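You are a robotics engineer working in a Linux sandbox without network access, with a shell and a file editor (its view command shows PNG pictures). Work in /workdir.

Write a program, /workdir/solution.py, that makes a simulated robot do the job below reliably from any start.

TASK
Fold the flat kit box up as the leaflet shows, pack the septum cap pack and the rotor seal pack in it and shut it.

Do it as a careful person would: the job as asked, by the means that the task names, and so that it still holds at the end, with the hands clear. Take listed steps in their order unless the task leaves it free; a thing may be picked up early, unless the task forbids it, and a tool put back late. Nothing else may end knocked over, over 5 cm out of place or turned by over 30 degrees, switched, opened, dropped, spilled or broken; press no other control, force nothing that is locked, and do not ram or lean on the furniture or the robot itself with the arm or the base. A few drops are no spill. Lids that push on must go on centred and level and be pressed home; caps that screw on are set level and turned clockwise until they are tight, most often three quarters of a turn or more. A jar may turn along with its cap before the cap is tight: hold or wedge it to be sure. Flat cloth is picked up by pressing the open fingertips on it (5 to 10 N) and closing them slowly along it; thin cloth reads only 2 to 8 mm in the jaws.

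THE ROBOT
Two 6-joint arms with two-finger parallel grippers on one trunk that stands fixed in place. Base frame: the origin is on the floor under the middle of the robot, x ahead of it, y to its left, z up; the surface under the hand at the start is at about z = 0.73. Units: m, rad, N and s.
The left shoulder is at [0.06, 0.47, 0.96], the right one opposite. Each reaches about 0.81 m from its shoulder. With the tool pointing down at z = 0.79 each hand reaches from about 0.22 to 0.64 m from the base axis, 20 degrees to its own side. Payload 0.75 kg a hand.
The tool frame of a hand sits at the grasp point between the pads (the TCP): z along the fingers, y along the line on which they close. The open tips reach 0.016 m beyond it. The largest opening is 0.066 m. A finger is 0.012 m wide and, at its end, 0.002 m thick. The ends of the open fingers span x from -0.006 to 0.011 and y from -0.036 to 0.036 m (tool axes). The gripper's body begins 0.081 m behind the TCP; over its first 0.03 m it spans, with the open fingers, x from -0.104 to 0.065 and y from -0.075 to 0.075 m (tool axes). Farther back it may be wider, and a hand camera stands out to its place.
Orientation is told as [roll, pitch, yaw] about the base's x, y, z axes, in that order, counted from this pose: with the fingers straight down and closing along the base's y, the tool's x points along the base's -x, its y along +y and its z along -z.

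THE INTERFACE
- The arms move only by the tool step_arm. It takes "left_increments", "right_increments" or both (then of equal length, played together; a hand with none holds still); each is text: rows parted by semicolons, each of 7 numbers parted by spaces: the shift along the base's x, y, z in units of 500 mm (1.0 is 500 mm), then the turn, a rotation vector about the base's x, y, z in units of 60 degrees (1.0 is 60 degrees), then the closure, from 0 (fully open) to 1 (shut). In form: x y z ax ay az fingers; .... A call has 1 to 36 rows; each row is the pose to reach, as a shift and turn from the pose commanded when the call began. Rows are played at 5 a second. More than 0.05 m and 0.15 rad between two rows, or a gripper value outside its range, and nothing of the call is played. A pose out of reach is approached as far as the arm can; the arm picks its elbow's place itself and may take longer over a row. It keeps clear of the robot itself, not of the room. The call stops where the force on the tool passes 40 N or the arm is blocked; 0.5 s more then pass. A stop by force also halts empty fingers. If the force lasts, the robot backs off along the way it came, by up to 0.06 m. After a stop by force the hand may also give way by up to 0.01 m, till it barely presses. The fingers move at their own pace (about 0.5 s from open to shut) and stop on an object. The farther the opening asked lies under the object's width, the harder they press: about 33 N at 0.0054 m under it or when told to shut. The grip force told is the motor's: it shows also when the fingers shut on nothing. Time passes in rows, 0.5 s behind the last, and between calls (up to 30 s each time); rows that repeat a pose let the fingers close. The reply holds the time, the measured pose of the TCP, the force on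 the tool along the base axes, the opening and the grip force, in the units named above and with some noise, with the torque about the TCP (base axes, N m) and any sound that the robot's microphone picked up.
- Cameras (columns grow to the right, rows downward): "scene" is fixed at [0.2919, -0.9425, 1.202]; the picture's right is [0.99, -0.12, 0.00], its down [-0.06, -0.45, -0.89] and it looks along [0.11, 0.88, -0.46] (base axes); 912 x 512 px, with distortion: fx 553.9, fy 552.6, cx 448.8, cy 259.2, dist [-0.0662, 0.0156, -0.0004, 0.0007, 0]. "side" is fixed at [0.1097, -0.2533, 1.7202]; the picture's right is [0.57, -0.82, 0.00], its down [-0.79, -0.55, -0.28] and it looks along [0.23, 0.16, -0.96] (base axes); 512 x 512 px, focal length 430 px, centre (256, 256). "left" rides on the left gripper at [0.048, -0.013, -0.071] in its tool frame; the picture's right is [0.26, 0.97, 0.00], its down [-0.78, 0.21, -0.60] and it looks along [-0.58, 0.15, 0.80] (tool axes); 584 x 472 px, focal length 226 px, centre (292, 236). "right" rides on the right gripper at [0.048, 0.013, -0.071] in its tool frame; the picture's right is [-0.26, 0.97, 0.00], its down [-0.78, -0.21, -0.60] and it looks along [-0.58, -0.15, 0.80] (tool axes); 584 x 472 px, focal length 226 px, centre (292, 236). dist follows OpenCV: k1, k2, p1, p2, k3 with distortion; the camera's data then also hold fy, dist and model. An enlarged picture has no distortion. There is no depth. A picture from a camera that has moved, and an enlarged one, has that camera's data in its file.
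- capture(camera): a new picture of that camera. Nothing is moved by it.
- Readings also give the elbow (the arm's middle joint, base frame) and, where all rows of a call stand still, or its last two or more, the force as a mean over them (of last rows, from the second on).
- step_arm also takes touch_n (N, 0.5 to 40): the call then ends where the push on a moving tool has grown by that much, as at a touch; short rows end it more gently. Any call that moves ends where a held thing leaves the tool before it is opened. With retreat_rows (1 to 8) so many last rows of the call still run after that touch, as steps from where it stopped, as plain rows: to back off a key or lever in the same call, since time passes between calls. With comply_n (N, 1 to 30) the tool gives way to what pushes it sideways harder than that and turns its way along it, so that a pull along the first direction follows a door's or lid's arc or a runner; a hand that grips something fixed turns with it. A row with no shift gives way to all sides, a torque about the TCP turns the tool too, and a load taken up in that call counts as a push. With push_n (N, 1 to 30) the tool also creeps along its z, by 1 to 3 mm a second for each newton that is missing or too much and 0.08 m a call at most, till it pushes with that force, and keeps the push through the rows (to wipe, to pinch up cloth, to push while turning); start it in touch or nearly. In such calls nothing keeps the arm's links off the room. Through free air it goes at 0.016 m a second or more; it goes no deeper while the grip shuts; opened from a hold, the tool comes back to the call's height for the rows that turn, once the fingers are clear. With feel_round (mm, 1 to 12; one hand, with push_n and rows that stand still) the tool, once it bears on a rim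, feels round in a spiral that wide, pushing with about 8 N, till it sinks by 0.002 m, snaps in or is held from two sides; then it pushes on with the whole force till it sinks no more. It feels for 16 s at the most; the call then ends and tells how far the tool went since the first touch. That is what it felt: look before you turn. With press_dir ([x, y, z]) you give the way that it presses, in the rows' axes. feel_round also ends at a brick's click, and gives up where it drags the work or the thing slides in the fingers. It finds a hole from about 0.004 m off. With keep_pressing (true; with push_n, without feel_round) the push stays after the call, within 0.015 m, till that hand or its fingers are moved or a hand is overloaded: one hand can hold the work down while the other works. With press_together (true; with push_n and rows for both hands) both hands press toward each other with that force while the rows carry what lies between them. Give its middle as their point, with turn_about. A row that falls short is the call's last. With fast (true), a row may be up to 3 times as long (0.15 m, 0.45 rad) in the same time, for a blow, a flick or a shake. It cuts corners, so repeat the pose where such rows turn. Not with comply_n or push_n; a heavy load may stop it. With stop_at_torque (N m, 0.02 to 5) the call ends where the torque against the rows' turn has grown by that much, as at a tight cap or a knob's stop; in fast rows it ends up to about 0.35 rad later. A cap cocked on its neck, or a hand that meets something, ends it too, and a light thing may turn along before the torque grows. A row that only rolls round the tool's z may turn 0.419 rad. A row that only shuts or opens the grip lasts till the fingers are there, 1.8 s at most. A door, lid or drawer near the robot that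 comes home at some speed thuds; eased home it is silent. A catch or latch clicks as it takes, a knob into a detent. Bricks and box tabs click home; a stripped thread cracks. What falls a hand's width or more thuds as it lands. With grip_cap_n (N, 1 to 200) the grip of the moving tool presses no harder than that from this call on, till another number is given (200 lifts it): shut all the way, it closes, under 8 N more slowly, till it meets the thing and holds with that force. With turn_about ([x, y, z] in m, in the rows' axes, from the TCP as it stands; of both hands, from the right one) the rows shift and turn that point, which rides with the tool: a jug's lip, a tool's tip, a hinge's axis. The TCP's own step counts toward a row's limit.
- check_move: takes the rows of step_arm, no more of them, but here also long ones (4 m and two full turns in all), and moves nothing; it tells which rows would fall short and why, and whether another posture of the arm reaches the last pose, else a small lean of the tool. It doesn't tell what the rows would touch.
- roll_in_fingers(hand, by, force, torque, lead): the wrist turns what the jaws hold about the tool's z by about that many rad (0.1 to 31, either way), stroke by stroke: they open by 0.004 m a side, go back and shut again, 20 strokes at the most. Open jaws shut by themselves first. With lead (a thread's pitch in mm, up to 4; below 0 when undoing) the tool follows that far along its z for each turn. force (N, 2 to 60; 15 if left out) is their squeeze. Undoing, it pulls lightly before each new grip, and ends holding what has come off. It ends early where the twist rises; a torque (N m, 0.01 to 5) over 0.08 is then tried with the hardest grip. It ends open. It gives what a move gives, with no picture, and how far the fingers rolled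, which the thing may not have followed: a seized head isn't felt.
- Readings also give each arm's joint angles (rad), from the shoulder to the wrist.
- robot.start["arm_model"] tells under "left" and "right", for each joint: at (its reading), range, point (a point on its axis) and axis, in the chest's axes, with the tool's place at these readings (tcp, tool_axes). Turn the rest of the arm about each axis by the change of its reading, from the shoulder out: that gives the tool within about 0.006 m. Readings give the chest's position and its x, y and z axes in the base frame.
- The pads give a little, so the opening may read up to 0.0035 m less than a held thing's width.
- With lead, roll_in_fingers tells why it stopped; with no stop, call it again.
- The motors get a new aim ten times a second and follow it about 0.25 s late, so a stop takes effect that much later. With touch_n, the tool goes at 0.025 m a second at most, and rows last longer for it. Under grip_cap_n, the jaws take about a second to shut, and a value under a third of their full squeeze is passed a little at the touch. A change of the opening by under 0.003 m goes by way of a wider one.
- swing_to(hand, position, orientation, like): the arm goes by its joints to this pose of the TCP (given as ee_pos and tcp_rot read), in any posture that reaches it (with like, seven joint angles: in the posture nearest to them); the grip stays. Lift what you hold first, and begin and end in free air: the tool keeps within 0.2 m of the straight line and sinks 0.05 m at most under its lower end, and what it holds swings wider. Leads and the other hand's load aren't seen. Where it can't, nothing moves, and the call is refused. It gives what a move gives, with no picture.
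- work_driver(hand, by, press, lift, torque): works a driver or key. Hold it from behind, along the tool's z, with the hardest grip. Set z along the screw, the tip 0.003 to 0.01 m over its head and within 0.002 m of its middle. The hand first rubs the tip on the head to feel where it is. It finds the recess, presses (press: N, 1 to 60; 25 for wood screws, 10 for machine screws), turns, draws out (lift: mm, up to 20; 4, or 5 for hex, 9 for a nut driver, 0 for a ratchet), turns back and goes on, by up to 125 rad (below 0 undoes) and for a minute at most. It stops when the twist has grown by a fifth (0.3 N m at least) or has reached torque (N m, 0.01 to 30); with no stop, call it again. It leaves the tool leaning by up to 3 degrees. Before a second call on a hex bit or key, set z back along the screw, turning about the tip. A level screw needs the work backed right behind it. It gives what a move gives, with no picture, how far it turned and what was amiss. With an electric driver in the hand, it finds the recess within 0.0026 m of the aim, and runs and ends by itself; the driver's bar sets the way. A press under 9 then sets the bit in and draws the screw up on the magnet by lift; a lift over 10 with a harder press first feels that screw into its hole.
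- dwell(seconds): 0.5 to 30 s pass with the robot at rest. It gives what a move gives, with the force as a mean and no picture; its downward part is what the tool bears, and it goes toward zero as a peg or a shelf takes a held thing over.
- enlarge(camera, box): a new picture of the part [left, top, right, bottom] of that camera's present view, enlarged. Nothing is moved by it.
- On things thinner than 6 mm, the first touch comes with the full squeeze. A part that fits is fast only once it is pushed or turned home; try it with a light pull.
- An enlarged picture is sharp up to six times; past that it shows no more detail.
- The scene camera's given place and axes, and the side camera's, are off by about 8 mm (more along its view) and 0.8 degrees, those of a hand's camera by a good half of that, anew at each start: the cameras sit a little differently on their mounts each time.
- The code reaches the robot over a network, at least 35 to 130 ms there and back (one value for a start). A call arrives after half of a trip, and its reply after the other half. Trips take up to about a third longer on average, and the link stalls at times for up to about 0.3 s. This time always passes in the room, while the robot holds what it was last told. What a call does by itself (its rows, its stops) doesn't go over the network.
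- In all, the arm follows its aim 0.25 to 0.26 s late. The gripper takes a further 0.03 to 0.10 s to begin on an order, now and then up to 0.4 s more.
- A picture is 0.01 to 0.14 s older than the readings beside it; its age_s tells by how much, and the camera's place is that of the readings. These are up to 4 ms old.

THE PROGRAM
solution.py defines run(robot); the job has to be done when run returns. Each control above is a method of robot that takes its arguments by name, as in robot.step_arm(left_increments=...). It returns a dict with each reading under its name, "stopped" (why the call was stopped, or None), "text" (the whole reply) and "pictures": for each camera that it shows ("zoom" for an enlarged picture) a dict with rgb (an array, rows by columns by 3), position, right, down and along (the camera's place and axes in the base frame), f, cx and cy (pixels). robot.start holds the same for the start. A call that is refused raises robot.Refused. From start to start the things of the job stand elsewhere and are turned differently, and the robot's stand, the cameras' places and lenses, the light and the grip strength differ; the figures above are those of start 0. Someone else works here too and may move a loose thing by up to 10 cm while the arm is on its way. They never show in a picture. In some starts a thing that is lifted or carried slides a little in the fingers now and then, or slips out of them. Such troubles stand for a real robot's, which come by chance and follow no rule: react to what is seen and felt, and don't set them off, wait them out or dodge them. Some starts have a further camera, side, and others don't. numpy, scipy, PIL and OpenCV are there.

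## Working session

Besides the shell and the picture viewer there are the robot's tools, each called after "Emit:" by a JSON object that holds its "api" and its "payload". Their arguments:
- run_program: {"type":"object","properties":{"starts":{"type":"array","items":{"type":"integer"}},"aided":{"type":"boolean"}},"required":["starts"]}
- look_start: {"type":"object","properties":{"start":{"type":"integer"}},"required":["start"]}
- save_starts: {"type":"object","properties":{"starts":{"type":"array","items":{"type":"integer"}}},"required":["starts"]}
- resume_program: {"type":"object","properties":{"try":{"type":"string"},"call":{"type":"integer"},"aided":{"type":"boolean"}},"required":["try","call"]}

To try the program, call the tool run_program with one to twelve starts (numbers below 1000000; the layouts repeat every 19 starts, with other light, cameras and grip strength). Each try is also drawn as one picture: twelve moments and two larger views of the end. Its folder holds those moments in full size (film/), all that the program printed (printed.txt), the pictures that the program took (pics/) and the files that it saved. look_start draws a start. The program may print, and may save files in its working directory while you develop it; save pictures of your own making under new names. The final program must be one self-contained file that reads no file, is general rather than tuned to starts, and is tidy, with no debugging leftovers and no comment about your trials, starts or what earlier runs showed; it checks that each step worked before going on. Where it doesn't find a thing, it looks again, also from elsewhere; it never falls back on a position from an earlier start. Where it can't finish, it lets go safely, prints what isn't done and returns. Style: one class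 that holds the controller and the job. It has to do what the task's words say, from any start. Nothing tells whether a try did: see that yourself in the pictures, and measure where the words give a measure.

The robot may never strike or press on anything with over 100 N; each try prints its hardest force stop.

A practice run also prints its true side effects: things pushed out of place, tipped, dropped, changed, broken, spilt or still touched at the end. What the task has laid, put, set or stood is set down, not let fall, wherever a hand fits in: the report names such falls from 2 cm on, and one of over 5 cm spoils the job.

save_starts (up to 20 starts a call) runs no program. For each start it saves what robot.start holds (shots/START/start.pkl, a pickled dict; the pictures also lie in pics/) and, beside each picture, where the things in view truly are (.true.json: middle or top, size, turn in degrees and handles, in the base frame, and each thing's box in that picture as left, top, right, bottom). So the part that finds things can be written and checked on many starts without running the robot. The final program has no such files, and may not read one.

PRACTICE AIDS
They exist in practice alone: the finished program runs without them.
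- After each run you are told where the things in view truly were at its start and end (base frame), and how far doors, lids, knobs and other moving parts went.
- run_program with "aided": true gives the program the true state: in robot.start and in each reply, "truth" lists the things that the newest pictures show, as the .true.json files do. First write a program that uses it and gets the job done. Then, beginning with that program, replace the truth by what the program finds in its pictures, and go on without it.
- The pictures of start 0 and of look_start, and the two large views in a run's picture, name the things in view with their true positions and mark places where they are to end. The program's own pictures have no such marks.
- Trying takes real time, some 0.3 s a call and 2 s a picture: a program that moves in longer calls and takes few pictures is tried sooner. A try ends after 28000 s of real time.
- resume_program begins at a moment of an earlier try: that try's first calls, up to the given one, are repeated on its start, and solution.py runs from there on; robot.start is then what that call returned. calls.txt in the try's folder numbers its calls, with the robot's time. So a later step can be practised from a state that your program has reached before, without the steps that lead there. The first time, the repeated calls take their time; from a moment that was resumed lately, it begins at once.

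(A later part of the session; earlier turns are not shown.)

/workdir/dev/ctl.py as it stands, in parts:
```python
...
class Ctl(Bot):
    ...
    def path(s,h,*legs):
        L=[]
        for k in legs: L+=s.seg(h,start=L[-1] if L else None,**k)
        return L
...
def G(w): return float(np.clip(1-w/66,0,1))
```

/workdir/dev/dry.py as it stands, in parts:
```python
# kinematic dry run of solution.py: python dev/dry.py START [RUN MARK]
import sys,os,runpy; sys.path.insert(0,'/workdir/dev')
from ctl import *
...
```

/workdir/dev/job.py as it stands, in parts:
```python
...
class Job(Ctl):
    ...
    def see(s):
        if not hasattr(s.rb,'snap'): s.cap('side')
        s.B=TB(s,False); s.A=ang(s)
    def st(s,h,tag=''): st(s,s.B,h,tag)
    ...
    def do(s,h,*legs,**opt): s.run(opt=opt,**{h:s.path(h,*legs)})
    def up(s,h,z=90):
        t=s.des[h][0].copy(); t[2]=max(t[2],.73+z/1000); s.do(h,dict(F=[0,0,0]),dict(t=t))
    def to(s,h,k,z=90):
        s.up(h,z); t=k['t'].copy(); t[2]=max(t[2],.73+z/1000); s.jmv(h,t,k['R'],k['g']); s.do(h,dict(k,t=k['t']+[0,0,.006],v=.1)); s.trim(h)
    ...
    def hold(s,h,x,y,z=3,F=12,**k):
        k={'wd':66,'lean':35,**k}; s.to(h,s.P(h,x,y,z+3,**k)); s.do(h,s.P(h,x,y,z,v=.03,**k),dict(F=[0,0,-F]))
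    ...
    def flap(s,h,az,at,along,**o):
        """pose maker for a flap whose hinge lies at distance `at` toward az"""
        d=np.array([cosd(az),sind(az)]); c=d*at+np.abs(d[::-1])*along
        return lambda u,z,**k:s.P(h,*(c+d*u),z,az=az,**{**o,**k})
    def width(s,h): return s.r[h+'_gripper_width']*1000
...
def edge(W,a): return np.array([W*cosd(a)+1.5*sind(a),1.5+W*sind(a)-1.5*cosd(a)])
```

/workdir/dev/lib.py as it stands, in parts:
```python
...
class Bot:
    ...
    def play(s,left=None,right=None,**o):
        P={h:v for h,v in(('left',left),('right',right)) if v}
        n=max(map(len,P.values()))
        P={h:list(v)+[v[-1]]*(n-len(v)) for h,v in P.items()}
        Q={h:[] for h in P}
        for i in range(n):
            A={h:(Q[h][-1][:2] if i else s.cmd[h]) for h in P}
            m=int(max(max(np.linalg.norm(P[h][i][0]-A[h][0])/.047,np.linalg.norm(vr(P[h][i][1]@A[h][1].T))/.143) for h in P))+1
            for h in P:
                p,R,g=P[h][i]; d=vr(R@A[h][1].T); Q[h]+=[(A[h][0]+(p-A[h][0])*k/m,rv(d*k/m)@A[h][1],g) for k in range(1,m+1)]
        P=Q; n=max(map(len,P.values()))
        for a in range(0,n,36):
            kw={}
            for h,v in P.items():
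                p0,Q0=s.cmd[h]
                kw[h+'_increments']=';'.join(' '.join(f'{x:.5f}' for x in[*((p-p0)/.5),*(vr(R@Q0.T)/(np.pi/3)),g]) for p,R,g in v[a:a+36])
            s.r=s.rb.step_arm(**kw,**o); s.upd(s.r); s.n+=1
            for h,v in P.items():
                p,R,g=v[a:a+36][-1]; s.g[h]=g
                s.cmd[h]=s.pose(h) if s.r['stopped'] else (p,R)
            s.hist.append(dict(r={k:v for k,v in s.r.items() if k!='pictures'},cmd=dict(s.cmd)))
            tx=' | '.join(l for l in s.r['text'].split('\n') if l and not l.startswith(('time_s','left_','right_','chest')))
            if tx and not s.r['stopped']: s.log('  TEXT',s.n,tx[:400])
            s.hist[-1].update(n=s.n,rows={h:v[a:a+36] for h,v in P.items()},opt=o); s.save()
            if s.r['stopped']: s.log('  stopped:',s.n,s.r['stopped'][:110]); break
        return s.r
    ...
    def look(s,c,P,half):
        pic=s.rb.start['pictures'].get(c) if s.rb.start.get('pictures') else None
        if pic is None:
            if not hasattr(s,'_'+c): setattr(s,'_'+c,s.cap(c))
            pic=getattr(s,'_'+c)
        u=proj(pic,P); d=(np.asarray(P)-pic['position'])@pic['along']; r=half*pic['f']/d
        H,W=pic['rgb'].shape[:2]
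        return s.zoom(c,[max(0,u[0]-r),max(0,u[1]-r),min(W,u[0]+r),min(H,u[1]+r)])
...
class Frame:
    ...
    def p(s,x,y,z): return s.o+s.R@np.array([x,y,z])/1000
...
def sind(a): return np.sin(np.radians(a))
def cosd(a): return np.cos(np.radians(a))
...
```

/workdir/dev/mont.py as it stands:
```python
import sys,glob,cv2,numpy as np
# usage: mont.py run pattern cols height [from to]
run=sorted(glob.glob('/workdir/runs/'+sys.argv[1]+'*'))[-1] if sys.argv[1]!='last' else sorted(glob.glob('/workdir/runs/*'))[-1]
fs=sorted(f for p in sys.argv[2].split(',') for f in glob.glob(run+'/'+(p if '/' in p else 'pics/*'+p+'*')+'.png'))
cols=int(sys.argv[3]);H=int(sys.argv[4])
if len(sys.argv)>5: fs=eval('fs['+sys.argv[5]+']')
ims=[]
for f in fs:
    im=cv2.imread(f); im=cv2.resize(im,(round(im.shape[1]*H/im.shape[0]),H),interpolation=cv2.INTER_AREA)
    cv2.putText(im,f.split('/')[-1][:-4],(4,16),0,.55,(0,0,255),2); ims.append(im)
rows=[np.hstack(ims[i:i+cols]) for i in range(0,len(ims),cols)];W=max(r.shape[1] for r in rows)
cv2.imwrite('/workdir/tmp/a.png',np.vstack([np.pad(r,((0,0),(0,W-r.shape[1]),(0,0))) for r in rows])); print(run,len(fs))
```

```bash
cd /workdir; cut -c1-420 runs/025_start4/log.txt; cat > dev/id1.py <<'E'
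from ctl import *
H=pickle.load(open('/workdir/runs/025_start4/hist.pkl','rb')); h='right'; qp=None
for e in H[-102:-70]:
    r=e['r']; q=q6(r[h+'_joint angles']); qc=ik(h,*e['cmd'][h]); J=jac(h,q); tau=J.T@np.r_[r[h+'_contact_force'],r[h+'_torque']]
    print(e['n'],len(e['rows'].get(h,[])),'dq',((qc-qp)*1000).round() if qp is not None else '','err',((q-qc)*1000).round(1),'tau',tau.round(2)); qp=qc
E
cd dev; python id1.py
```

```text
  TEXT 72 right joints allow a turn about the tool's z of: [3.84, -2.094]
  TEXT 73 right joints allow a turn about the tool's z of: [4.363, -1.571]
  TEXT 74 right joints allow a turn about the tool's z of: [4.363, -1.571]
  TEXT 75 right joints allow a turn about the tool's z of: [4.363, -1.571]
75 145.7 down r [  84.8 -198.6    2.8] des [  85.9 -200.     1.5] dR [-0.1  0.2  0.1] F [-10.  -5.  22.] w 64.6 0 side+=2 side-=14 [-7. -1.  2.] 0
  TEXT 76 right joints allow a turn about the tool's z of: [4.363, -1.571]
76 147.5 closed r [  86.8 -199.     3.2] des [  84.5 -200.     1.4] dR [-0.1 -0.5  0.2] F [10.  5.  8.] w 56.5 2 side+=2 side-=15 [-8. -1.  2.] 0
  TEXT 77 right joints allow a turn about the tool's z of: [4.363, -1.571]
77 149.0 10 r [  83.1 -199.5    2.4] des [  87.3 -200.     5. ] dR [0.1 0.9 0.1] F [11.  6. 10.] w 40.1 0 side+=2 wing+=1 side-=15 [-10.  -0.   2.] 0
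  TEXT 78 right joints allow a turn about the tool's z of: [1.745, -4.189]
78 151.9 lifted r [  72.8 -200.5   15.6] des [  75.9 -200.    21.3] dR [ 0.5  1.5 -1.1] F [ 0.  0. 23.] w 38.4 0 side+=2 wing+=1 side-=15 [-11.  -1.   2.] 0
  TEXT 79 right joints allow a turn about the tool's z of: [4.189, -1.92]
  TEXT 80 right joints allow a turn about the tool's z of: [4.363, -1.571]
80 155.8 let go r [  89.5 -199.6    3.4] des [  92. -200.    8.] dR [0.  1.  0.3] F [ 4.  3. -7.] w 65.9 0 side+=2 wing+=1 side-=15 wing-=1 [-14.  -1.   2.] 0
time_s: 155.8
left_ee_pos: [0.324, 0.2973, 0.9644]
left_tcp_rot: [-0.049, -0.007, -0.021]
left_contact_force: [0.1, 0.1, -0.6]
left_torque: [0.05, 0.01, -0.04]
left_gripper_width: 0.0
left_grip_force: ['stopped', 'text', 'time_s', 'left_ee_pos', 'left_tcp_rot', 'left_contact_force', 'left_torque', 'left_gripper_width', 'left_grip_force', 'left_joint angles', 'left_elbow', 'right_ee_pos', 'right_tcp_rot', 'right_contact_force', 'right_torque', 'right_gripper_width', 'right_grip_force', 'right_joint angles', 'right_elbow', "right joints allow a turn about the tool's z of", 'chest position', 'chest a
  TEXT 81 right joints allow a turn about the tool's z of: [4.363, -1.571]
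ID 81
  TEXT 83 right joints allow a turn about the tool's z of: [4.189, -1.92]
  TEXT 86 right joints allow a turn about the tool's z of: [4.014, -1.92]
  TEXT 89 right joints allow a turn about the tool's z of: [4.014, -1.92]
  TEXT 90 right joints allow a turn about the tool's z of: [4.014, -1.92]
  TEXT 91 right joints allow a turn about the tool's z of: [4.014, -1.92]
  TEXT 92 right joints allow a turn about the tool's z of: [4.014, -1.92]
  TEXT 93 right joints allow a turn about the tool's z of: [3.84, -2.094]
  TEXT 95 right joints allow a turn about the tool's z of: [4.014, -1.92]
  TEXT 97 right joints allow a turn about the tool's z of: [4.014, -1.92]
  TEXT 98 right joints allow a turn about the tool's z of: [4.014, -1.92]
  TEXT 99 right joints allow a turn about the tool's z of: [4.014, -1.92]
  TEXT 100 right joints allow a turn about the tool's z of: [4.014, -1.92]
  TEXT 101 right joints allow a turn about the tool's z of: [3.84, -2.094]
  TEXT 103 right joints allow a turn about the tool's z of: [4.014, -1.92]
  TEXT 105 right joints allow a turn about the tool's z of: [4.014, -1.92]
  TEXT 106 right joints allow a turn about the tool's z of: [4.014, -1.92]
  TEXT 107 right joints allow a turn about the tool's z of: [4.014, -1.92]
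  TEXT 108 right joints allow a turn about the tool's z of: [4.014, -1.92]
  TEXT 109 right joints allow a turn about the tool's z of: [4.189, -1.745]
  TEXT 111 right joints allow a turn about the tool's z of: [4.014, -1.92]
  TEXT 113 right joints allow a turn about the tool's z of: [4.014, -1.92]
  TEXT 114 right joints allow a turn about the tool's z of: [4.014, -1.92]
  TEXT 115 right joints allow a turn about the tool's z of: [4.014, -1.92]
  TEXT 116 right joints allow a turn about the tool's z of: [4.014, -1.92]
  TEXT 118 right joints allow a turn about the tool's z of: [3.84, -2.269]
  TEXT 121 right joints allow a turn about the tool's z of: [3.84, -2.094]
  TEXT 124 right joints allow a turn about the tool's z of: [3.84, -2.094]
  TEXT 125 right joints allow a turn about the tool's z of: [3.84, -2.094]
  TEXT 126 right joints allow a turn about the tool's z of: [3.84, -2.094]
  TEXT 127 right joints allow a turn about the tool's z of: [3.84, -2.094]
  TEXT 128 right joints allow a turn about the tool's z of: [3.84, -2.269]
  TEXT 130 right joints allow a turn about the tool's z of: [3.84, -2.094]
  TEXT 132 right joints allow a turn about the tool's z of: [3.84, -2.094]
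  TEXT 133 right joints allow a turn about the tool's z of: [3.84, -2.094]
  TEXT 134 right joints allow a turn about the tool's z of: [3.84, -2.094]
  TEXT 135 right joints allow a turn about the tool's z of: [3.84, -2.094]
  TEXT 136 right joints allow a turn about the tool's z of: [4.014, -1.92]
  TEXT 138 right joints allow a turn about the tool's z of: [3.84, -2.094]
  TEXT 140 right joints allow a turn about the tool's z of: [3.84, -2.094]
  TEXT 141 right joints allow a turn about the tool's z of: [4.014, -2.094]
  TEXT 142 right joints allow a turn about the tool's z of: [4.014, -2.094]
  TEXT 143 right joints allow a turn about the tool's z of: [3.84, -2.094]
  TEXT 144 right joints allow a turn about the tool's z of: [3.84, -2.269]
  TEXT 146 right joints allow a turn about the tool's z of: [3.84, -2.094]
  TEXT 148 right joints allow a turn about the tool's z of: [3.84, -2.094]
  TEXT 149 right joints allow a turn about the tool's z of: [3.84, -2.094]
  TEXT 150 right joints allow a turn about the tool's z of: [3.84, -2.094]
  TEXT 151 right joints allow a turn about the tool's z of: [3.84, -2.094]
  TEXT 153 right joints allow a turn about the tool's z of: [4.538, -1.396]
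  TEXT 156 right joints allow a turn about the tool's z of: [4.712, -1.222]
  TEXT 159 right joints allow a turn about the tool's z of: [4.712, -1.222]
  TEXT 160 right joints allow a turn about the tool's z of: [4.712, -1.222]
  TEXT 161 right joints allow a turn about the tool's z of: [4.712, -1.222]
  TEXT 162 right joints allow a turn about the tool's z of: [4.712, -1.222]
  TEXT 163 right joints allow a turn about the tool's z of: [4.538, -1.396]
  TEXT 165 right joints allow a turn about the tool's z of: [4.712, -1.222]
  TEXT 167 right joints allow a turn about the tool's z of: [4.712, -1.222]
  TEXT 168 right joints allow a turn about the tool's z of: [4.712, -1.222]
  TEXT 169 right joints allow a turn about the tool's z of: [4.712, -1.222]
  TEXT 170 right joints allow a turn about the tool's z of: [4.712, -1.222]
  TEXT 171 right joints allow a turn about the tool's z of: [4.887, -1.047]
  TEXT 173 right joints allow a turn about the tool's z of: [4.712, -1.222]
  TEXT 175 right joints allow a turn about the tool's z of: [4.712, -1.222]
  TEXT 176 right joints allow a turn about the tool's z of: [4.712, -1.222]
  TEXT 177 right joints allow a turn about the tool's z of: [4.712, -1.222]
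  TEXT 178 right joints allow a turn about the tool's z of: [4.712, -1.222]
  TEXT 179 right joints allow a turn about the tool's z of: [4.887, -1.047]
  TEXT 181 right joints allow a turn about the tool's z of: [4.712, -1.222]
  TEXT 183 right joints allow a turn about the tool's z of: [4.712, -1.222]
  TEXT 184 right joints allow a turn about the tool's z of: [4.712, -1.222]
  TEXT 185 right joints allow a turn about the tool's z of: [4.712, -1.222]
  TEXT 186 right joints allow a turn about the tool's z of: [4.712, -1.222]
83 4 dq  err [  1.5   2.6  -8.7 -16.4  12.8  19.5] tau [-0.59 -1.69 -2.28 -0.01 -0.64  0.07]
84 0 dq [0. 0. 0. 0. 0. 0.] err [ 1.5  2.6 -6.7  2.6 12.8 -8.5] tau [ 0.57 -1.48 -1.7  -0.03 -0.36 -0.1 ]
85 0 dq [0. 0. 0. 0. 0. 0.] err [ 1.5  4.6 -5.7  2.6 10.8 -8.5] tau [ 0.16 -1.36 -1.39 -0.09 -0.29 -0.1 ]
86 16 dq [-80. -40. -40. 150. 150. 150.] err [ 3.5 21.6 10.3 -7.4  0.8  4.5] tau [0.09 2.03 1.8  0.09 0.22 0.09]
87 0 dq [0. 0. 0. 0. 0. 0.] err [ 1.5 21.6  8.3 -7.4  1.8  4.5] tau [0.34 2.14 1.44 0.08 0.05 0.03]
88 0 dq [0. 0. 0. 0. 0. 0.] err [ 1.5 19.6  5.3 -7.4  1.8  4.5] tau [-0.03  2.14  1.28 -0.01 -0.    0.03]
89 1 dq [ 3.  2.  2. -6. -6. -6.] err [  0.3  18.    3.7 -13.4   7.8  13.5] tau [-0.02  1.13 -0.36  0.13 -0.19  0.09]
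90 1 dq [ 3.  2.  2. -6. -6. -6.] err [-1.9 13.4  2.1 -5.4  3.8  7.5] tau [-0.01  0.34 -2.85 -0.07 -1.35 -0.11]
91 1 dq [  8.   4.   4. -15. -15. -15.] err [-0.9  9.4  1.1 -3.4  9.8  3.5] tau [ 0.08 -0.53 -2.92 -0.04 -1.13 -0.1 ]
92 1 dq [-14.  -7.  -7.  27.  27.  27.] err [  8.5  16.6  10.3 -16.4  -3.2  16.5] tau [ 0.27  1.89  1.21  0.03 -0.01  0.  ]
93 4 dq [-80. -40. -40. 150. 150. 150.] err [ -0.5  21.6  10.3  -2.4  -3.2 -13.5] tau [ 0.2   1.98  1.81 -0.23  0.11 -0.1 ]
94 0 dq [0. 0. 0. 0. 0. 0.] err [ -0.5  21.6   8.3  -2.4  -1.2 -13.5] tau [ 0.44  2.01  1.61 -0.14  0.04 -0.1 ]
95 16 dq [  80.   40.   40. -150. -150. -150.] err [-3.5 -0.4 -3.7  1.6 12.8 -2.5] tau [-0.34 -1.6  -1.89  0.09 -0.42  0.08]
96 0 dq [0. 0. 0. 0. 0. 0.] err [-3.5  0.6 -1.7 -0.4  8.8 -2.5] tau [-0.33 -1.67 -2.06  0.1  -0.5   0.09]
97 1 dq [-3. -2. -2.  6.  6.  6.] err [ -0.3   2.2  -0.1   2.6   2.8 -10.5] tau [ 0.04 -1.43 -1.83  0.01 -0.54 -0.05]
98 1 dq [-3. -2. -2.  6.  6.  6.] err [ 0.9  3.8  1.5 -0.4 -3.2 -7.5] tau [-0.05 -1.04 -2.    0.11 -0.76  0.05]
99 1 dq [-8. -4. -4. 15. 15. 15.] err [-0.1  7.8  5.5 -3.4  1.8 -7.5] tau [ 0.43  0.74  1.85 -0.15  0.57 -0.15]
100 1 dq [ 14.   7.   7. -27. -27. -27.] err [-0.5  0.6 -1.7 -2.4 12.8  9.5] tau [-0.05 -0.74 -0.13  0.11  0.14  0.09]
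101 4 dq [ 80.  40.  40. 150. 150. 150.] err [  1.5  -0.4  -6.7 -16.4   5.8   7.5] tau [ 0.06 -1.36 -1.94  0.04 -0.79 -0.09]
102 0 dq [0. 0. 0. 0. 0. 0.] err [  1.5   0.6  -3.7 -12.4   5.8   7.5] tau [-0.09 -0.95 -1.38 -0.11 -0.57 -0.13]
103 16 dq [ -80.  -40.  -40. -150. -150. -150.] err [ 4.5 16.6 10.3 -2.4  5.8  5.5] tau [0.02 1.56 0.5  0.09 0.12 0.08]
104 0 dq [0. 0. 0. 0. 0. 0.] err [ 3.5 14.6 10.3 -2.4  3.8  4.5] tau [-0.    2.01  0.73  0.06  0.18  0.07]
105 1 dq [3. 2. 2. 6. 6. 6.] err [ 0.3 13.   8.7 -8.4 -0.2  6.5] tau [ 0.17  1.11 -0.04 -0.12 -0.49 -0.13]
106 1 dq [3. 2. 2. 6. 6. 6.] err [-1.9 11.4  7.1 -0.4 -4.2  0.5] tau [ 0.18  0.37 -0.54 -0.09 -0.6  -0.12]
107 1 dq [ 8.  4.  4. 15. 15. 15.] err [-0.9  7.4  3.1 -9.4 -2.2  1.5] tau [ 0.13 -0.35 -0.57 -0.14 -0.45 -0.15]
108 1 dq [-14.  -7.  -7. -27. -27. -27.] err [ 1.5 14.6 10.3 -2.4  8.8  2.5] tau [0.08 1.46 1.96 0.08 0.93 0.09]
109 4 dq [  80.   40.  -40.  150.  150. -150.] err [-1.5 -0.4 17.3 -2.4 -4.2  2.5] tau [ 0.3   0.58  2.78 -0.28  1.09 -0.09]
110 0 dq [0. 0. 0. 0. 0. 0.] err [-1.5 -0.4 17.3 -2.4 -3.2  2.5] tau [ 0.27  0.18  2.01 -0.25  0.78 -0.13]
111 16 dq [ -80.  -40.   40. -150. -150.  150.] err [ 4.5 19.6 -5.7 -3.4 12.8  9.5] tau [-0.07  0.44 -2.56  0.2  -1.19  0.11]
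112 0 dq [0. 0. 0. 0. 0. 0.] err [ 4.5 19.6 -3.7 -3.4 12.8  9.5] tau [-0.08  0.78 -1.95  0.17 -0.93  0.09]
113 1 dq [ 3.  2. -2.  6.  6. -6.] err [ 3.3 18.  -0.1 -8.4 -0.2  6.5] tau [ 0.12 -0.14 -2.65 -0.   -1.07 -0.08]
114 1 dq [ 3.  2. -2.  6.  6. -6.] err [  7.1  16.4   1.5 -21.4  -6.2  26.5] tau [-0.13  0.43 -1.12  0.1  -0.9   0.09]
```

```bash
cd /workdir/dev; sed -i "s/startswith(('time_s','left_','right_','chest'))/startswith(('time_s','left_','right_','chest','left joints','right joints'))/" lib.py
cat > ../solution.py <<'E'
import sys; sys.path.insert(0,'/workdir/dev')
from job import *
def run(robot):
    s=Job(robot,('012_start4',37)); s.see(); h='right'
    for at,al,W,cap in((76.7,-200,39.3,5),(81.5,-40,47.8,9)):
        s.see(); Q=s.flap(h,0,at,al)
        s.to(h,Q(W-63,7,f=-1,wd=66,rho=-3.5))
        s.do(h,Q(W-63,3.5,f=-1,wd=66,rho=-3.5,v=.03,F=[0,0,-12]),grip_cap_n=200); s.st(h,"down"); c=s.B.p(at+W-22,al,8)
        s.do(h,Q(W-63,3,f=-1,wd=63,rho=-3,cmd=66),dict(g=G(55),n=4),grip_cap_n=cap); s.st(h,'closed'); s.look('scene',c,.05)
        d=s.width(h)+.5-W
        def pa(a,**k):
            e=edge(W,a)-[-d,3]; rho=np.degrees(np.arctan2(e[1],e[0]))
            return Q(-d,3+1.5*sind(rho),f=-1,rho=rho,wd=np.linalg.norm(e),cmd=40,**k)
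        for a in(4,8,12,16,20,28,40):
            s.do(h,pa(a,w=.3)); s.st(h,a)
            if a in(8,16,28): s.look('scene',c,.05)
        s.do(h,dict(F=[0,0,0],g=0,n=3),grip_cap_n=200); s.up(h)
E
cd ..; python dev/dry.py 4 012_start4 37
```

```text
dry ok: calls 40 time 40
```

Emit:
{"api": "resume_program", "payload": {"try": "012_start4", "call": 37, "aided": true}}

```text
start 4: the program ran to its end; ended at 109 s after 37 calls; force stops 0; side effects: none; picture: runs/026_start4/film.png
truly, at the start (base frame, m): flat kit box middle [0.373, -0.091, 0.731], turned -164.0 degrees; septum cap pack middle [0.349, 0.176, 0.742], turned -64.0 degrees; flat kit box inside top [0.374, -0.093, 0.733], turned -164.0 degrees; rotor seal pack middle [0.469, 0.15, 0.741], turned 113.0 degrees; flat kit box right side middle [0.272, -0.121, 0.731], turned to -0.0 degrees (shut 90.0, open 0.0); flat kit box front wall middle [0.346, 0.001, 0.731], turned to -0.0 degrees (shut 90.0, open 0.0); flat kit box back wall middle [0.4, -0.183, 0.731], turned to -0.0 degrees (shut 90.0, open 0.0); flat kit box right front ear middle [0.245, -0.027, 0.731], turned to -0.0 degrees (shut 90.0, open 0.0); flat kit box right back ear middle [0.298, -0.212, 0.731], turned to 0.0 degrees (shut 90.0, open 0.0); flat kit box wall top middle [0.339, 0.027, 0.731], turned to -0.0 degrees (shut 90.0, open 0.0); flat kit box left side middle [0.475, -0.062, 0.731], turned to -0.0 degrees (shut 90.0, open 0.0); flat kit box inner wall middle [0.331, 0.053, 0.731], turned to 0.0 degrees (shut 90.0, open 0.0); flat kit box left front ear middle [0.447, 0.032, 0.731], turned to -0.0 degrees (shut 90.0, open 0.0); flat kit box left back ear middle [0.501, -0.153, 0.731], turned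 to 0.0 degrees (shut 90.0, open 0.0); flat kit box lid middle [0.425, -0.27, 0.731], turned to 0.0 degrees (shut 90.0, open 0.0); flat kit box right lid wing middle [0.335, -0.3, 0.731], turned to 0.0 degrees (shut 90.0, open 0.0)
truly, at the end (base frame, m): flat kit box middle [0.367, -0.093, 0.732], turned -164.0 degrees; septum cap pack middle [0.349, 0.176, 0.742], turned -64.0 degrees; flat kit box inside top [0.368, -0.095, 0.733], turned -164.0 degrees; rotor seal pack middle [0.469, 0.15, 0.741], turned 113.0 degrees; flat kit box left side middle [0.469, -0.065, 0.735], turned to 7.9 degrees (shut 90.0, open 0.0); flat kit box left back ear middle [0.494, -0.157, 0.735], turned to 0.6 degrees (shut 90.0, open 0.0); flat kit box back wall middle [0.393, -0.186, 0.732], turned to 0.0 degrees (shut 90.0, open 0.0); flat kit box left front ear middle [0.443, 0.029, 0.735], turned to 0.0 degrees (shut 90.0, open 0.0); flat kit box left lid wing middle [0.51, -0.25, 0.732], turned to 0.9 degrees (shut 90.0, open 0.0); flat kit box front wall middle [0.342, -0.001, 0.732], turned to 0.4 degrees (shut 90.0, open 0.0); flat kit box lid middle [0.417, -0.273, 0.732], turned to -0.0 degrees (shut 90.0, open 0.0); flat kit box wall top middle [0.334, 0.025, 0.732], turned to -0.0 degrees (shut 90.0, open 0.0); flat kit box right side middle [0.266, -0.122, 0.732], turned to 0.1 degrees (shut 90.0, open 0.0); flat kit box right back ear middle [0.291, -0.214, 0.732], turned to 0.1 degrees (shut 90.0, open 0.0); flat kit box inner wall middle [0.327, 0.051, 0.732], turned to -0.0 degrees (shut 90.0, open 0.0); flat kit box right front ear middle [0.24, -0.028, 0.732], turned to 0.4 degrees (shut 90.0, open 0.0)
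truly, parts that move: flat kit box right side turns from 90 (shut) to 0 (open) degrees: -0 at the start, -0 to 0.1 on the way, 0.1 at the end; flat kit box front wall turns from 90 (shut) to 0 (open) degrees: -0 at the start, -0 to 0.4 on the way, 0.4 at the end; flat kit box back wall turns from 90 (shut) to 0 (open) degrees: -0 at the start, -0.2 to 0.2 on the way, 0 at the end; flat kit box right front ear turns from 90 (shut) to 0 (open) degrees: -0 at the start, -0 to 0.4 on the way, 0.4 at the end; flat kit box right back ear turns from 90 (shut) to 0 (open) degrees: 0 at the start, 0 to 0.1 on the way, 0.1 at the end; flat kit box wall top turns from 90 (shut) to 0 (open) degrees: -0 at the start, -0 to -0 on the way, -0 at the end; flat kit box left side turns from 90 (shut) to 0 (open) degrees: -0 at the start, -0.2 to 26.7 on the way, 7.9 at the end; flat kit box inner wall turns from 90 (shut) to 0 (open) degrees: 0 at the start, 0 to 0 on the way, -0 at the end
```

```bash
cd /workdir; cut -c1-200 runs/026_start4/log.txt; python dev/mont.py last zoom 4 380
```

```text
41 73.7 down r [  85.2 -200.2    0.6] des [  85.9 -200.     1.5] dR [-0.1  0.1  0.3] F [-10.  -4.  24.] w 64.2 0  [0. 0. 1.] 0
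42 80.1 closed r [  85.9 -199.5    0.6] des [  84.5 -200.     1.4] dR [ 0.  -0.7  0.2] F [11.  6. 12.] w 60.5 6 wing+=1 [0. 0. 2.] 0
45 80.9 4 r [  85.6 -199.8    1.6] des [  85.5 -200.     2.9] dR [-0.1 -0.2  0.3] F [13.  6. 13.] w 60.5 6 wing+=4 [0. 0. 2.] 0
46 81.7 8 r [  85.5 -200.1    3.2] des [  85.4 -200.     4.3] dR [ 0.2 -0.2  0.1] F [13.  5. 13.] w 60.2 5 wing+=8 [0. 0. 2.] 0
48 82.5 12 r [  85.3 -199.2    4.2] des [  85.2 -200.     5.7] dR [ 0.  -0.1  0.2] F [13.  6. 12.] w 59.8 5 wing+=12 [0. 0. 2.] 0
49 83.2 16 r [  84.5 -199.8    5.7] des [  84.9 -200.     7.1] dR [-0.  0.  0.] F [14.  6. 12.] w 59.6 4 wing+=16 [-0. -1.  2.] 0
51 85.1 20 r [  77.4 -199.8    5.4] des [  84.6 -200.     8.5] dR [ 0.   1.2 -0.1] F [ 1.  1. 17.] w 42.0 2 wing+=1 [ 1. -0.  2.] 0
52 86.6 28 r [  76.2 -200.4    6.7] des [  83.6 -200.    11.2] dR [-0.   1.  -0.3] F [ 0.  1. 15.] w 40.2 0 wing+=1 [ 2. -1.  2.] 0
54 87.9 40 r [  74.6 -199.9    9.6] des [  81.4 -200.    14.9] dR [ 0.2  1.6 -0.6] F [ 8.  5. 12.] w 39.2 0 wing+=1 [ 2. -1.  2.] 0
60 97.2 down r [ 98.2 -42.    1.1] des [ 99.2 -40.    1.5] dR [-0.3  0.1 -0.3] F [-15. -13.  26.] w 64.1 0 bear+=1 wing+=1 [-2.  1.  2.] 0
61 99.2 closed r [ 98.9 -41.6   0.7] des [ 97.8 -40.    1.4] dR [-0.1 -0.5 -0.5] F [-2. -2. 12.] w 58.0 8 bear+=1 wing+=1 [-1.  1.  1.] 0
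63 100.0 4 r [ 98.8 -41.7   1.5] des [100.  -40.    3.2] dR [ 0.1  0.6 -0.5] F [11.  8. 14.] w 58.0 8 side+=3 bear+=1 wing+=1 [-1.  1.  1.] 0
64 100.8 8 r [ 99.5 -42.    3.4] des [ 99.9 -40.    4.9] dR [ 0.3  0.9 -0.6] F [10.  8. 17.] w 57.9 7 side+=7 bear+=1 wing+=1 [-1.  1.  1.] 0
66 101.6 12 r [ 98.7 -42.1   4.8] des [ 99.7 -40.    6.7] dR [ 0.5  1.1 -0.5] F [ 9.  7. 16.] w 57.9 7 side+=10 bear+=1 wing+=1 [-1.  1.  1.] 0
67 102.4 16 r [ 98.5 -42.2   6.5] des [ 99.3 -40.    8.4] dR [ 0.4  1.3 -0.4] F [ 8.  5. 17.] w 57.5 7 side+=14 bear+=1 wing+=1 [-1.  1.  1.] 0
69 103.2 20 r [ 97.7 -42.5   7.7] des [ 98.9 -40.   10.1] dR [ 0.2  1.5 -0.5] F [ 6.  4. 17.] w 57.0 7 side+=18 bear+=1 wing+=1 [-1.  1.  1.] 0
70 104.7 28 r [ 96.2 -41.4  11.3] des [ 97.6 -40.   13.3] dR [ 0.2  1.2 -0.5] F [ 7.  5. 19.] w 56.1 8 side+=27 bear+=1 wing+=1 [-1.  1.  1.] 0
72 106.5 40 r [ 89.5 -41.9  12.4] des [ 94.9 -40.   17.8] dR [ 0.7  1.7 -2.4] F [ 1.  4. 16.] w 40.8 0 side+=8 bear+=1 wing+=1 [1. 1. 1.] 0
/workdir/runs/026_start4 8
```

View /workdir/tmp/a.png

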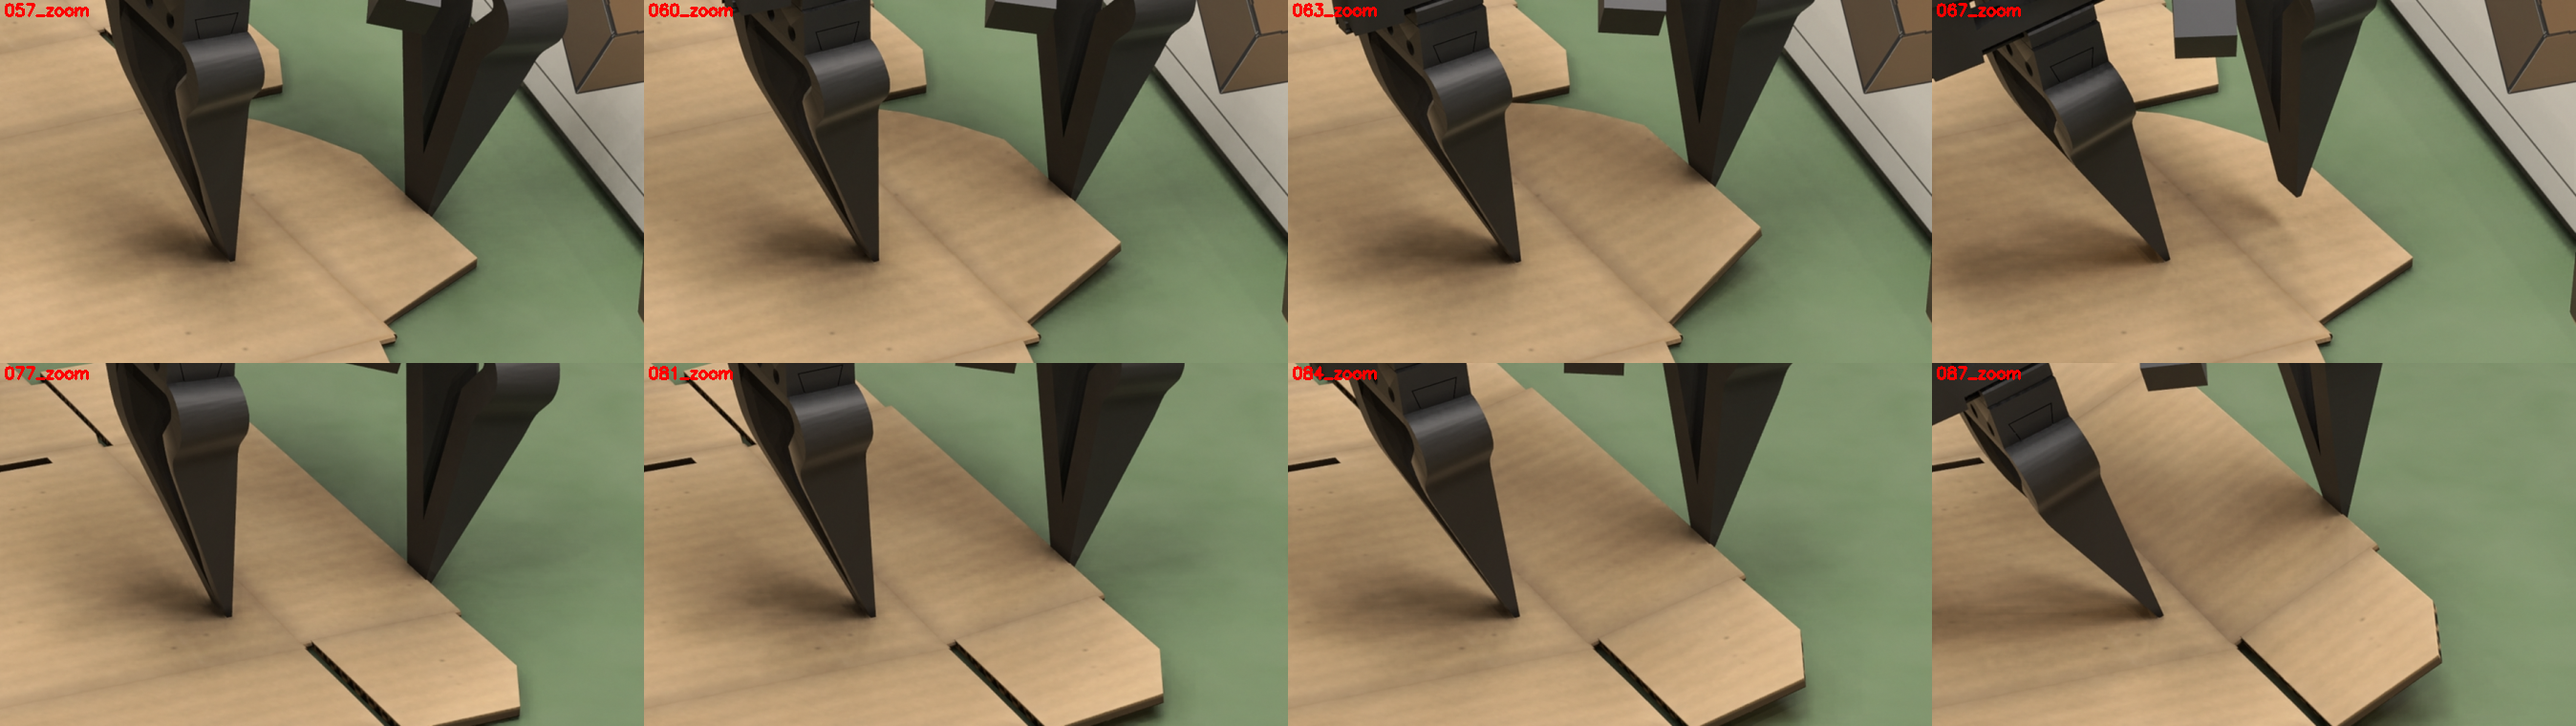

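```bash
cd /workdir/dev; cat > ../solution.py <<'E'
import sys; sys.path.insert(0,'/workdir/dev')
from job import *
def run(robot):
    s=Job(robot,('012_start4',37)); s.see(); h='right'
    for az,at,al,W,cap in((0,76.7,-200,39.3,7),(0,81.5,-40,47.8,7),(-90,252.4,0,38.6,7),(180,76.7,-200,39.3,7),(180,81.5,-20,47.8,7)):
        s.see(); Q=s.flap(h,az,at,al); D=s.B.d(cosd(az),sind(az),0)
        s.to(h,Q(W-63,7,f=-1,wd=66,rho=-3.5))
        s.do(h,Q(W-63,3.5,f=-1,wd=66,rho=-3.5,v=.03,F=[0,0,-10]),grip_cap_n=200); s.st(h,"down")
        s.do(h,Q(W-63,3,f=-1,wd=63,rho=-3,cmd=66),dict(g=G(55),n=4),grip_cap_n=cap); s.st(h,'closed')
        d=s.width(h)+.5-W
        def pa(a,**k):
            e=edge(W,a)-[-d,3]; rho=np.degrees(np.arctan2(e[1],e[0]))
            return Q(-d-4-a*.2,3+1.5*sind(rho),f=-1,rho=rho,wd=np.linalg.norm(e),cmd=40,F=np.array([0,0,-10])-3*D,**k)
        for A in((0,5,10),(20,30),(40,50,60)):
            s.do(h,*[pa(a,w=.3) for a in A]); s.st(h,A[-1])
        s.do(h,dict(F=[0,0,0],g=0,n=3),grip_cap_n=200); s.up(h)
    s.see(); s.hold(h,0,-50,lean=0); s.st(h,'hold'); t,R=s.des[h]
    for a in(-5,-10,-20): s.do(h,dict(R=rz(a)@R,w=.2)); s.st(h,a); s.log(s.T['flat kit box']['yaw'],s.r['right_torque'])
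    s.do(h,dict(t=t+[-.02,0,0],v=.03)); s.st(h,'x');s.do(h,dict(t=t+[-.02,-.03,0],v=.03)); s.st(h,'y'); s.log(s.T['flat kit box']['yaw'],s.r['right_torque'])
    s.up(h)
E
cd ..; python dev/dry.py 4 012_start4 37
```

```text
dry ok: calls 67 time 110
```

Emit:
{"api": "resume_program", "payload": {"try": "012_start4", "call": 37, "aided": true}}

```text
start 4: the program ran to its end; ended at 169 s after 60 calls; force stops 5, the hardest at 58 N; side effects: none; picture: runs/027_start4/film.png
truly, at the start (base frame, m): flat kit box middle [0.373, -0.091, 0.731], turned -164.0 degrees; septum cap pack middle [0.349, 0.176, 0.742], turned -64.0 degrees; flat kit box inside top [0.374, -0.093, 0.733], turned -164.0 degrees; rotor seal pack middle [0.469, 0.15, 0.741], turned 113.0 degrees; flat kit box right side middle [0.272, -0.121, 0.731], turned to -0.0 degrees (shut 90.0, open 0.0); flat kit box front wall middle [0.346, 0.001, 0.731], turned to -0.0 degrees (shut 90.0, open 0.0); flat kit box back wall middle [0.4, -0.183, 0.731], turned to -0.0 degrees (shut 90.0, open 0.0); flat kit box right front ear middle [0.245, -0.027, 0.731], turned to -0.0 degrees (shut 90.0, open 0.0); flat kit box right back ear middle [0.298, -0.212, 0.731], turned to 0.0 degrees (shut 90.0, open 0.0); flat kit box wall top middle [0.339, 0.027, 0.731], turned to -0.0 degrees (shut 90.0, open 0.0); flat kit box left side middle [0.475, -0.062, 0.731], turned to -0.0 degrees (shut 90.0, open 0.0); flat kit box inner wall middle [0.331, 0.053, 0.731], turned to 0.0 degrees (shut 90.0, open 0.0); flat kit box left front ear middle [0.447, 0.032, 0.731], turned to -0.0 degrees (shut 90.0, open 0.0); flat kit box left back ear middle [0.501, -0.153, 0.731], turned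 to 0.0 degrees (shut 90.0, open 0.0); flat kit box lid middle [0.425, -0.27, 0.731], turned to 0.0 degrees (shut 90.0, open 0.0); flat kit box right lid wing middle [0.335, -0.3, 0.731], turned to 0.0 degrees (shut 90.0, open 0.0)
truly, at the end (base frame, m): flat kit box middle [0.245, -0.094, 0.732], turned -168.0 degrees; septum cap pack middle [0.349, 0.176, 0.742], turned -64.0 degrees; flat kit box inside top [0.246, -0.095, 0.733], turned -168.0 degrees; rotor seal pack middle [0.469, 0.15, 0.741], turned 113.0 degrees; flat kit box back wall middle [0.265, -0.187, 0.732], turned to -0.0 degrees (shut 90.0, open 0.0); flat kit box right side middle [0.142, -0.115, 0.732], turned to 0.5 degrees (shut 90.0, open 0.0); flat kit box right back ear middle [0.162, -0.209, 0.732], turned to 0.4 degrees (shut 90.0, open 0.0); flat kit box front wall middle [0.226, 0.0, 0.732], turned to 0.1 degrees (shut 90.0, open 0.0); flat kit box left side middle [0.349, -0.072, 0.732], turned to 0.7 degrees (shut 90.0, open 0.0); flat kit box left back ear middle [0.368, -0.165, 0.732], turned to 0.4 degrees (shut 90.0, open 0.0); flat kit box wall top middle [0.22, 0.027, 0.732], turned to -0.0 degrees (shut 90.0, open 0.0); flat kit box right front ear middle [0.122, -0.02, 0.732], turned to 0.1 degrees (shut 90.0, open 0.0); flat kit box lid middle [0.283, -0.276, 0.732], turned to 0.0 degrees (shut 90.0, open 0.0); flat kit box left front ear middle [0.329, 0.023, 0.732], turned to 0.4 degrees (shut 90.0, open 0.0); flat kit box inner wall middle [0.215, 0.053, 0.732], turned to -0.1 degrees (shut 90.0, open 0.0); flat kit box right lid wing middle [0.191, -0.298, 0.732], turned to 0.4 degrees (shut 90.0, open 0.0)
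truly, parts that move: flat kit box right side turns from 90 (shut) to 0 (open) degrees: -0 at the start, -0 to 0.6 on the way, 0.5 at the end; flat kit box front wall turns from 90 (shut) to 0 (open) degrees: -0 at the start, -0 to 0.7 on the way, 0.1 at the end; flat kit box back wall turns from 90 (shut) to 0 (open) degrees: -0 at the start, -0.1 to 0.3 on the way, -0 at the end; flat kit box right front ear turns from 90 (shut) to 0 (open) degrees: -0 at the start, -0 to 0.1 on the way, 0.1 at the end; flat kit box right back ear turns from 90 (shut) to 0 (open) degrees: 0 at the start, 0 to 0.4 on the way, 0.4 at the end; flat kit box wall top turns from 90 (shut) to 0 (open) degrees: -0 at the start, -0 to -0 on the way, -0 at the end; flat kit box left side turns from 90 (shut) to 0 (open) degrees: -0 at the start, -0 to 6.3 on the way, 0.7 at the end; flat kit box inner wall turns from 90 (shut) to 0 (open) degrees: 0 at the start, -0.1 to 0 on the way, -0.1 at the end
```

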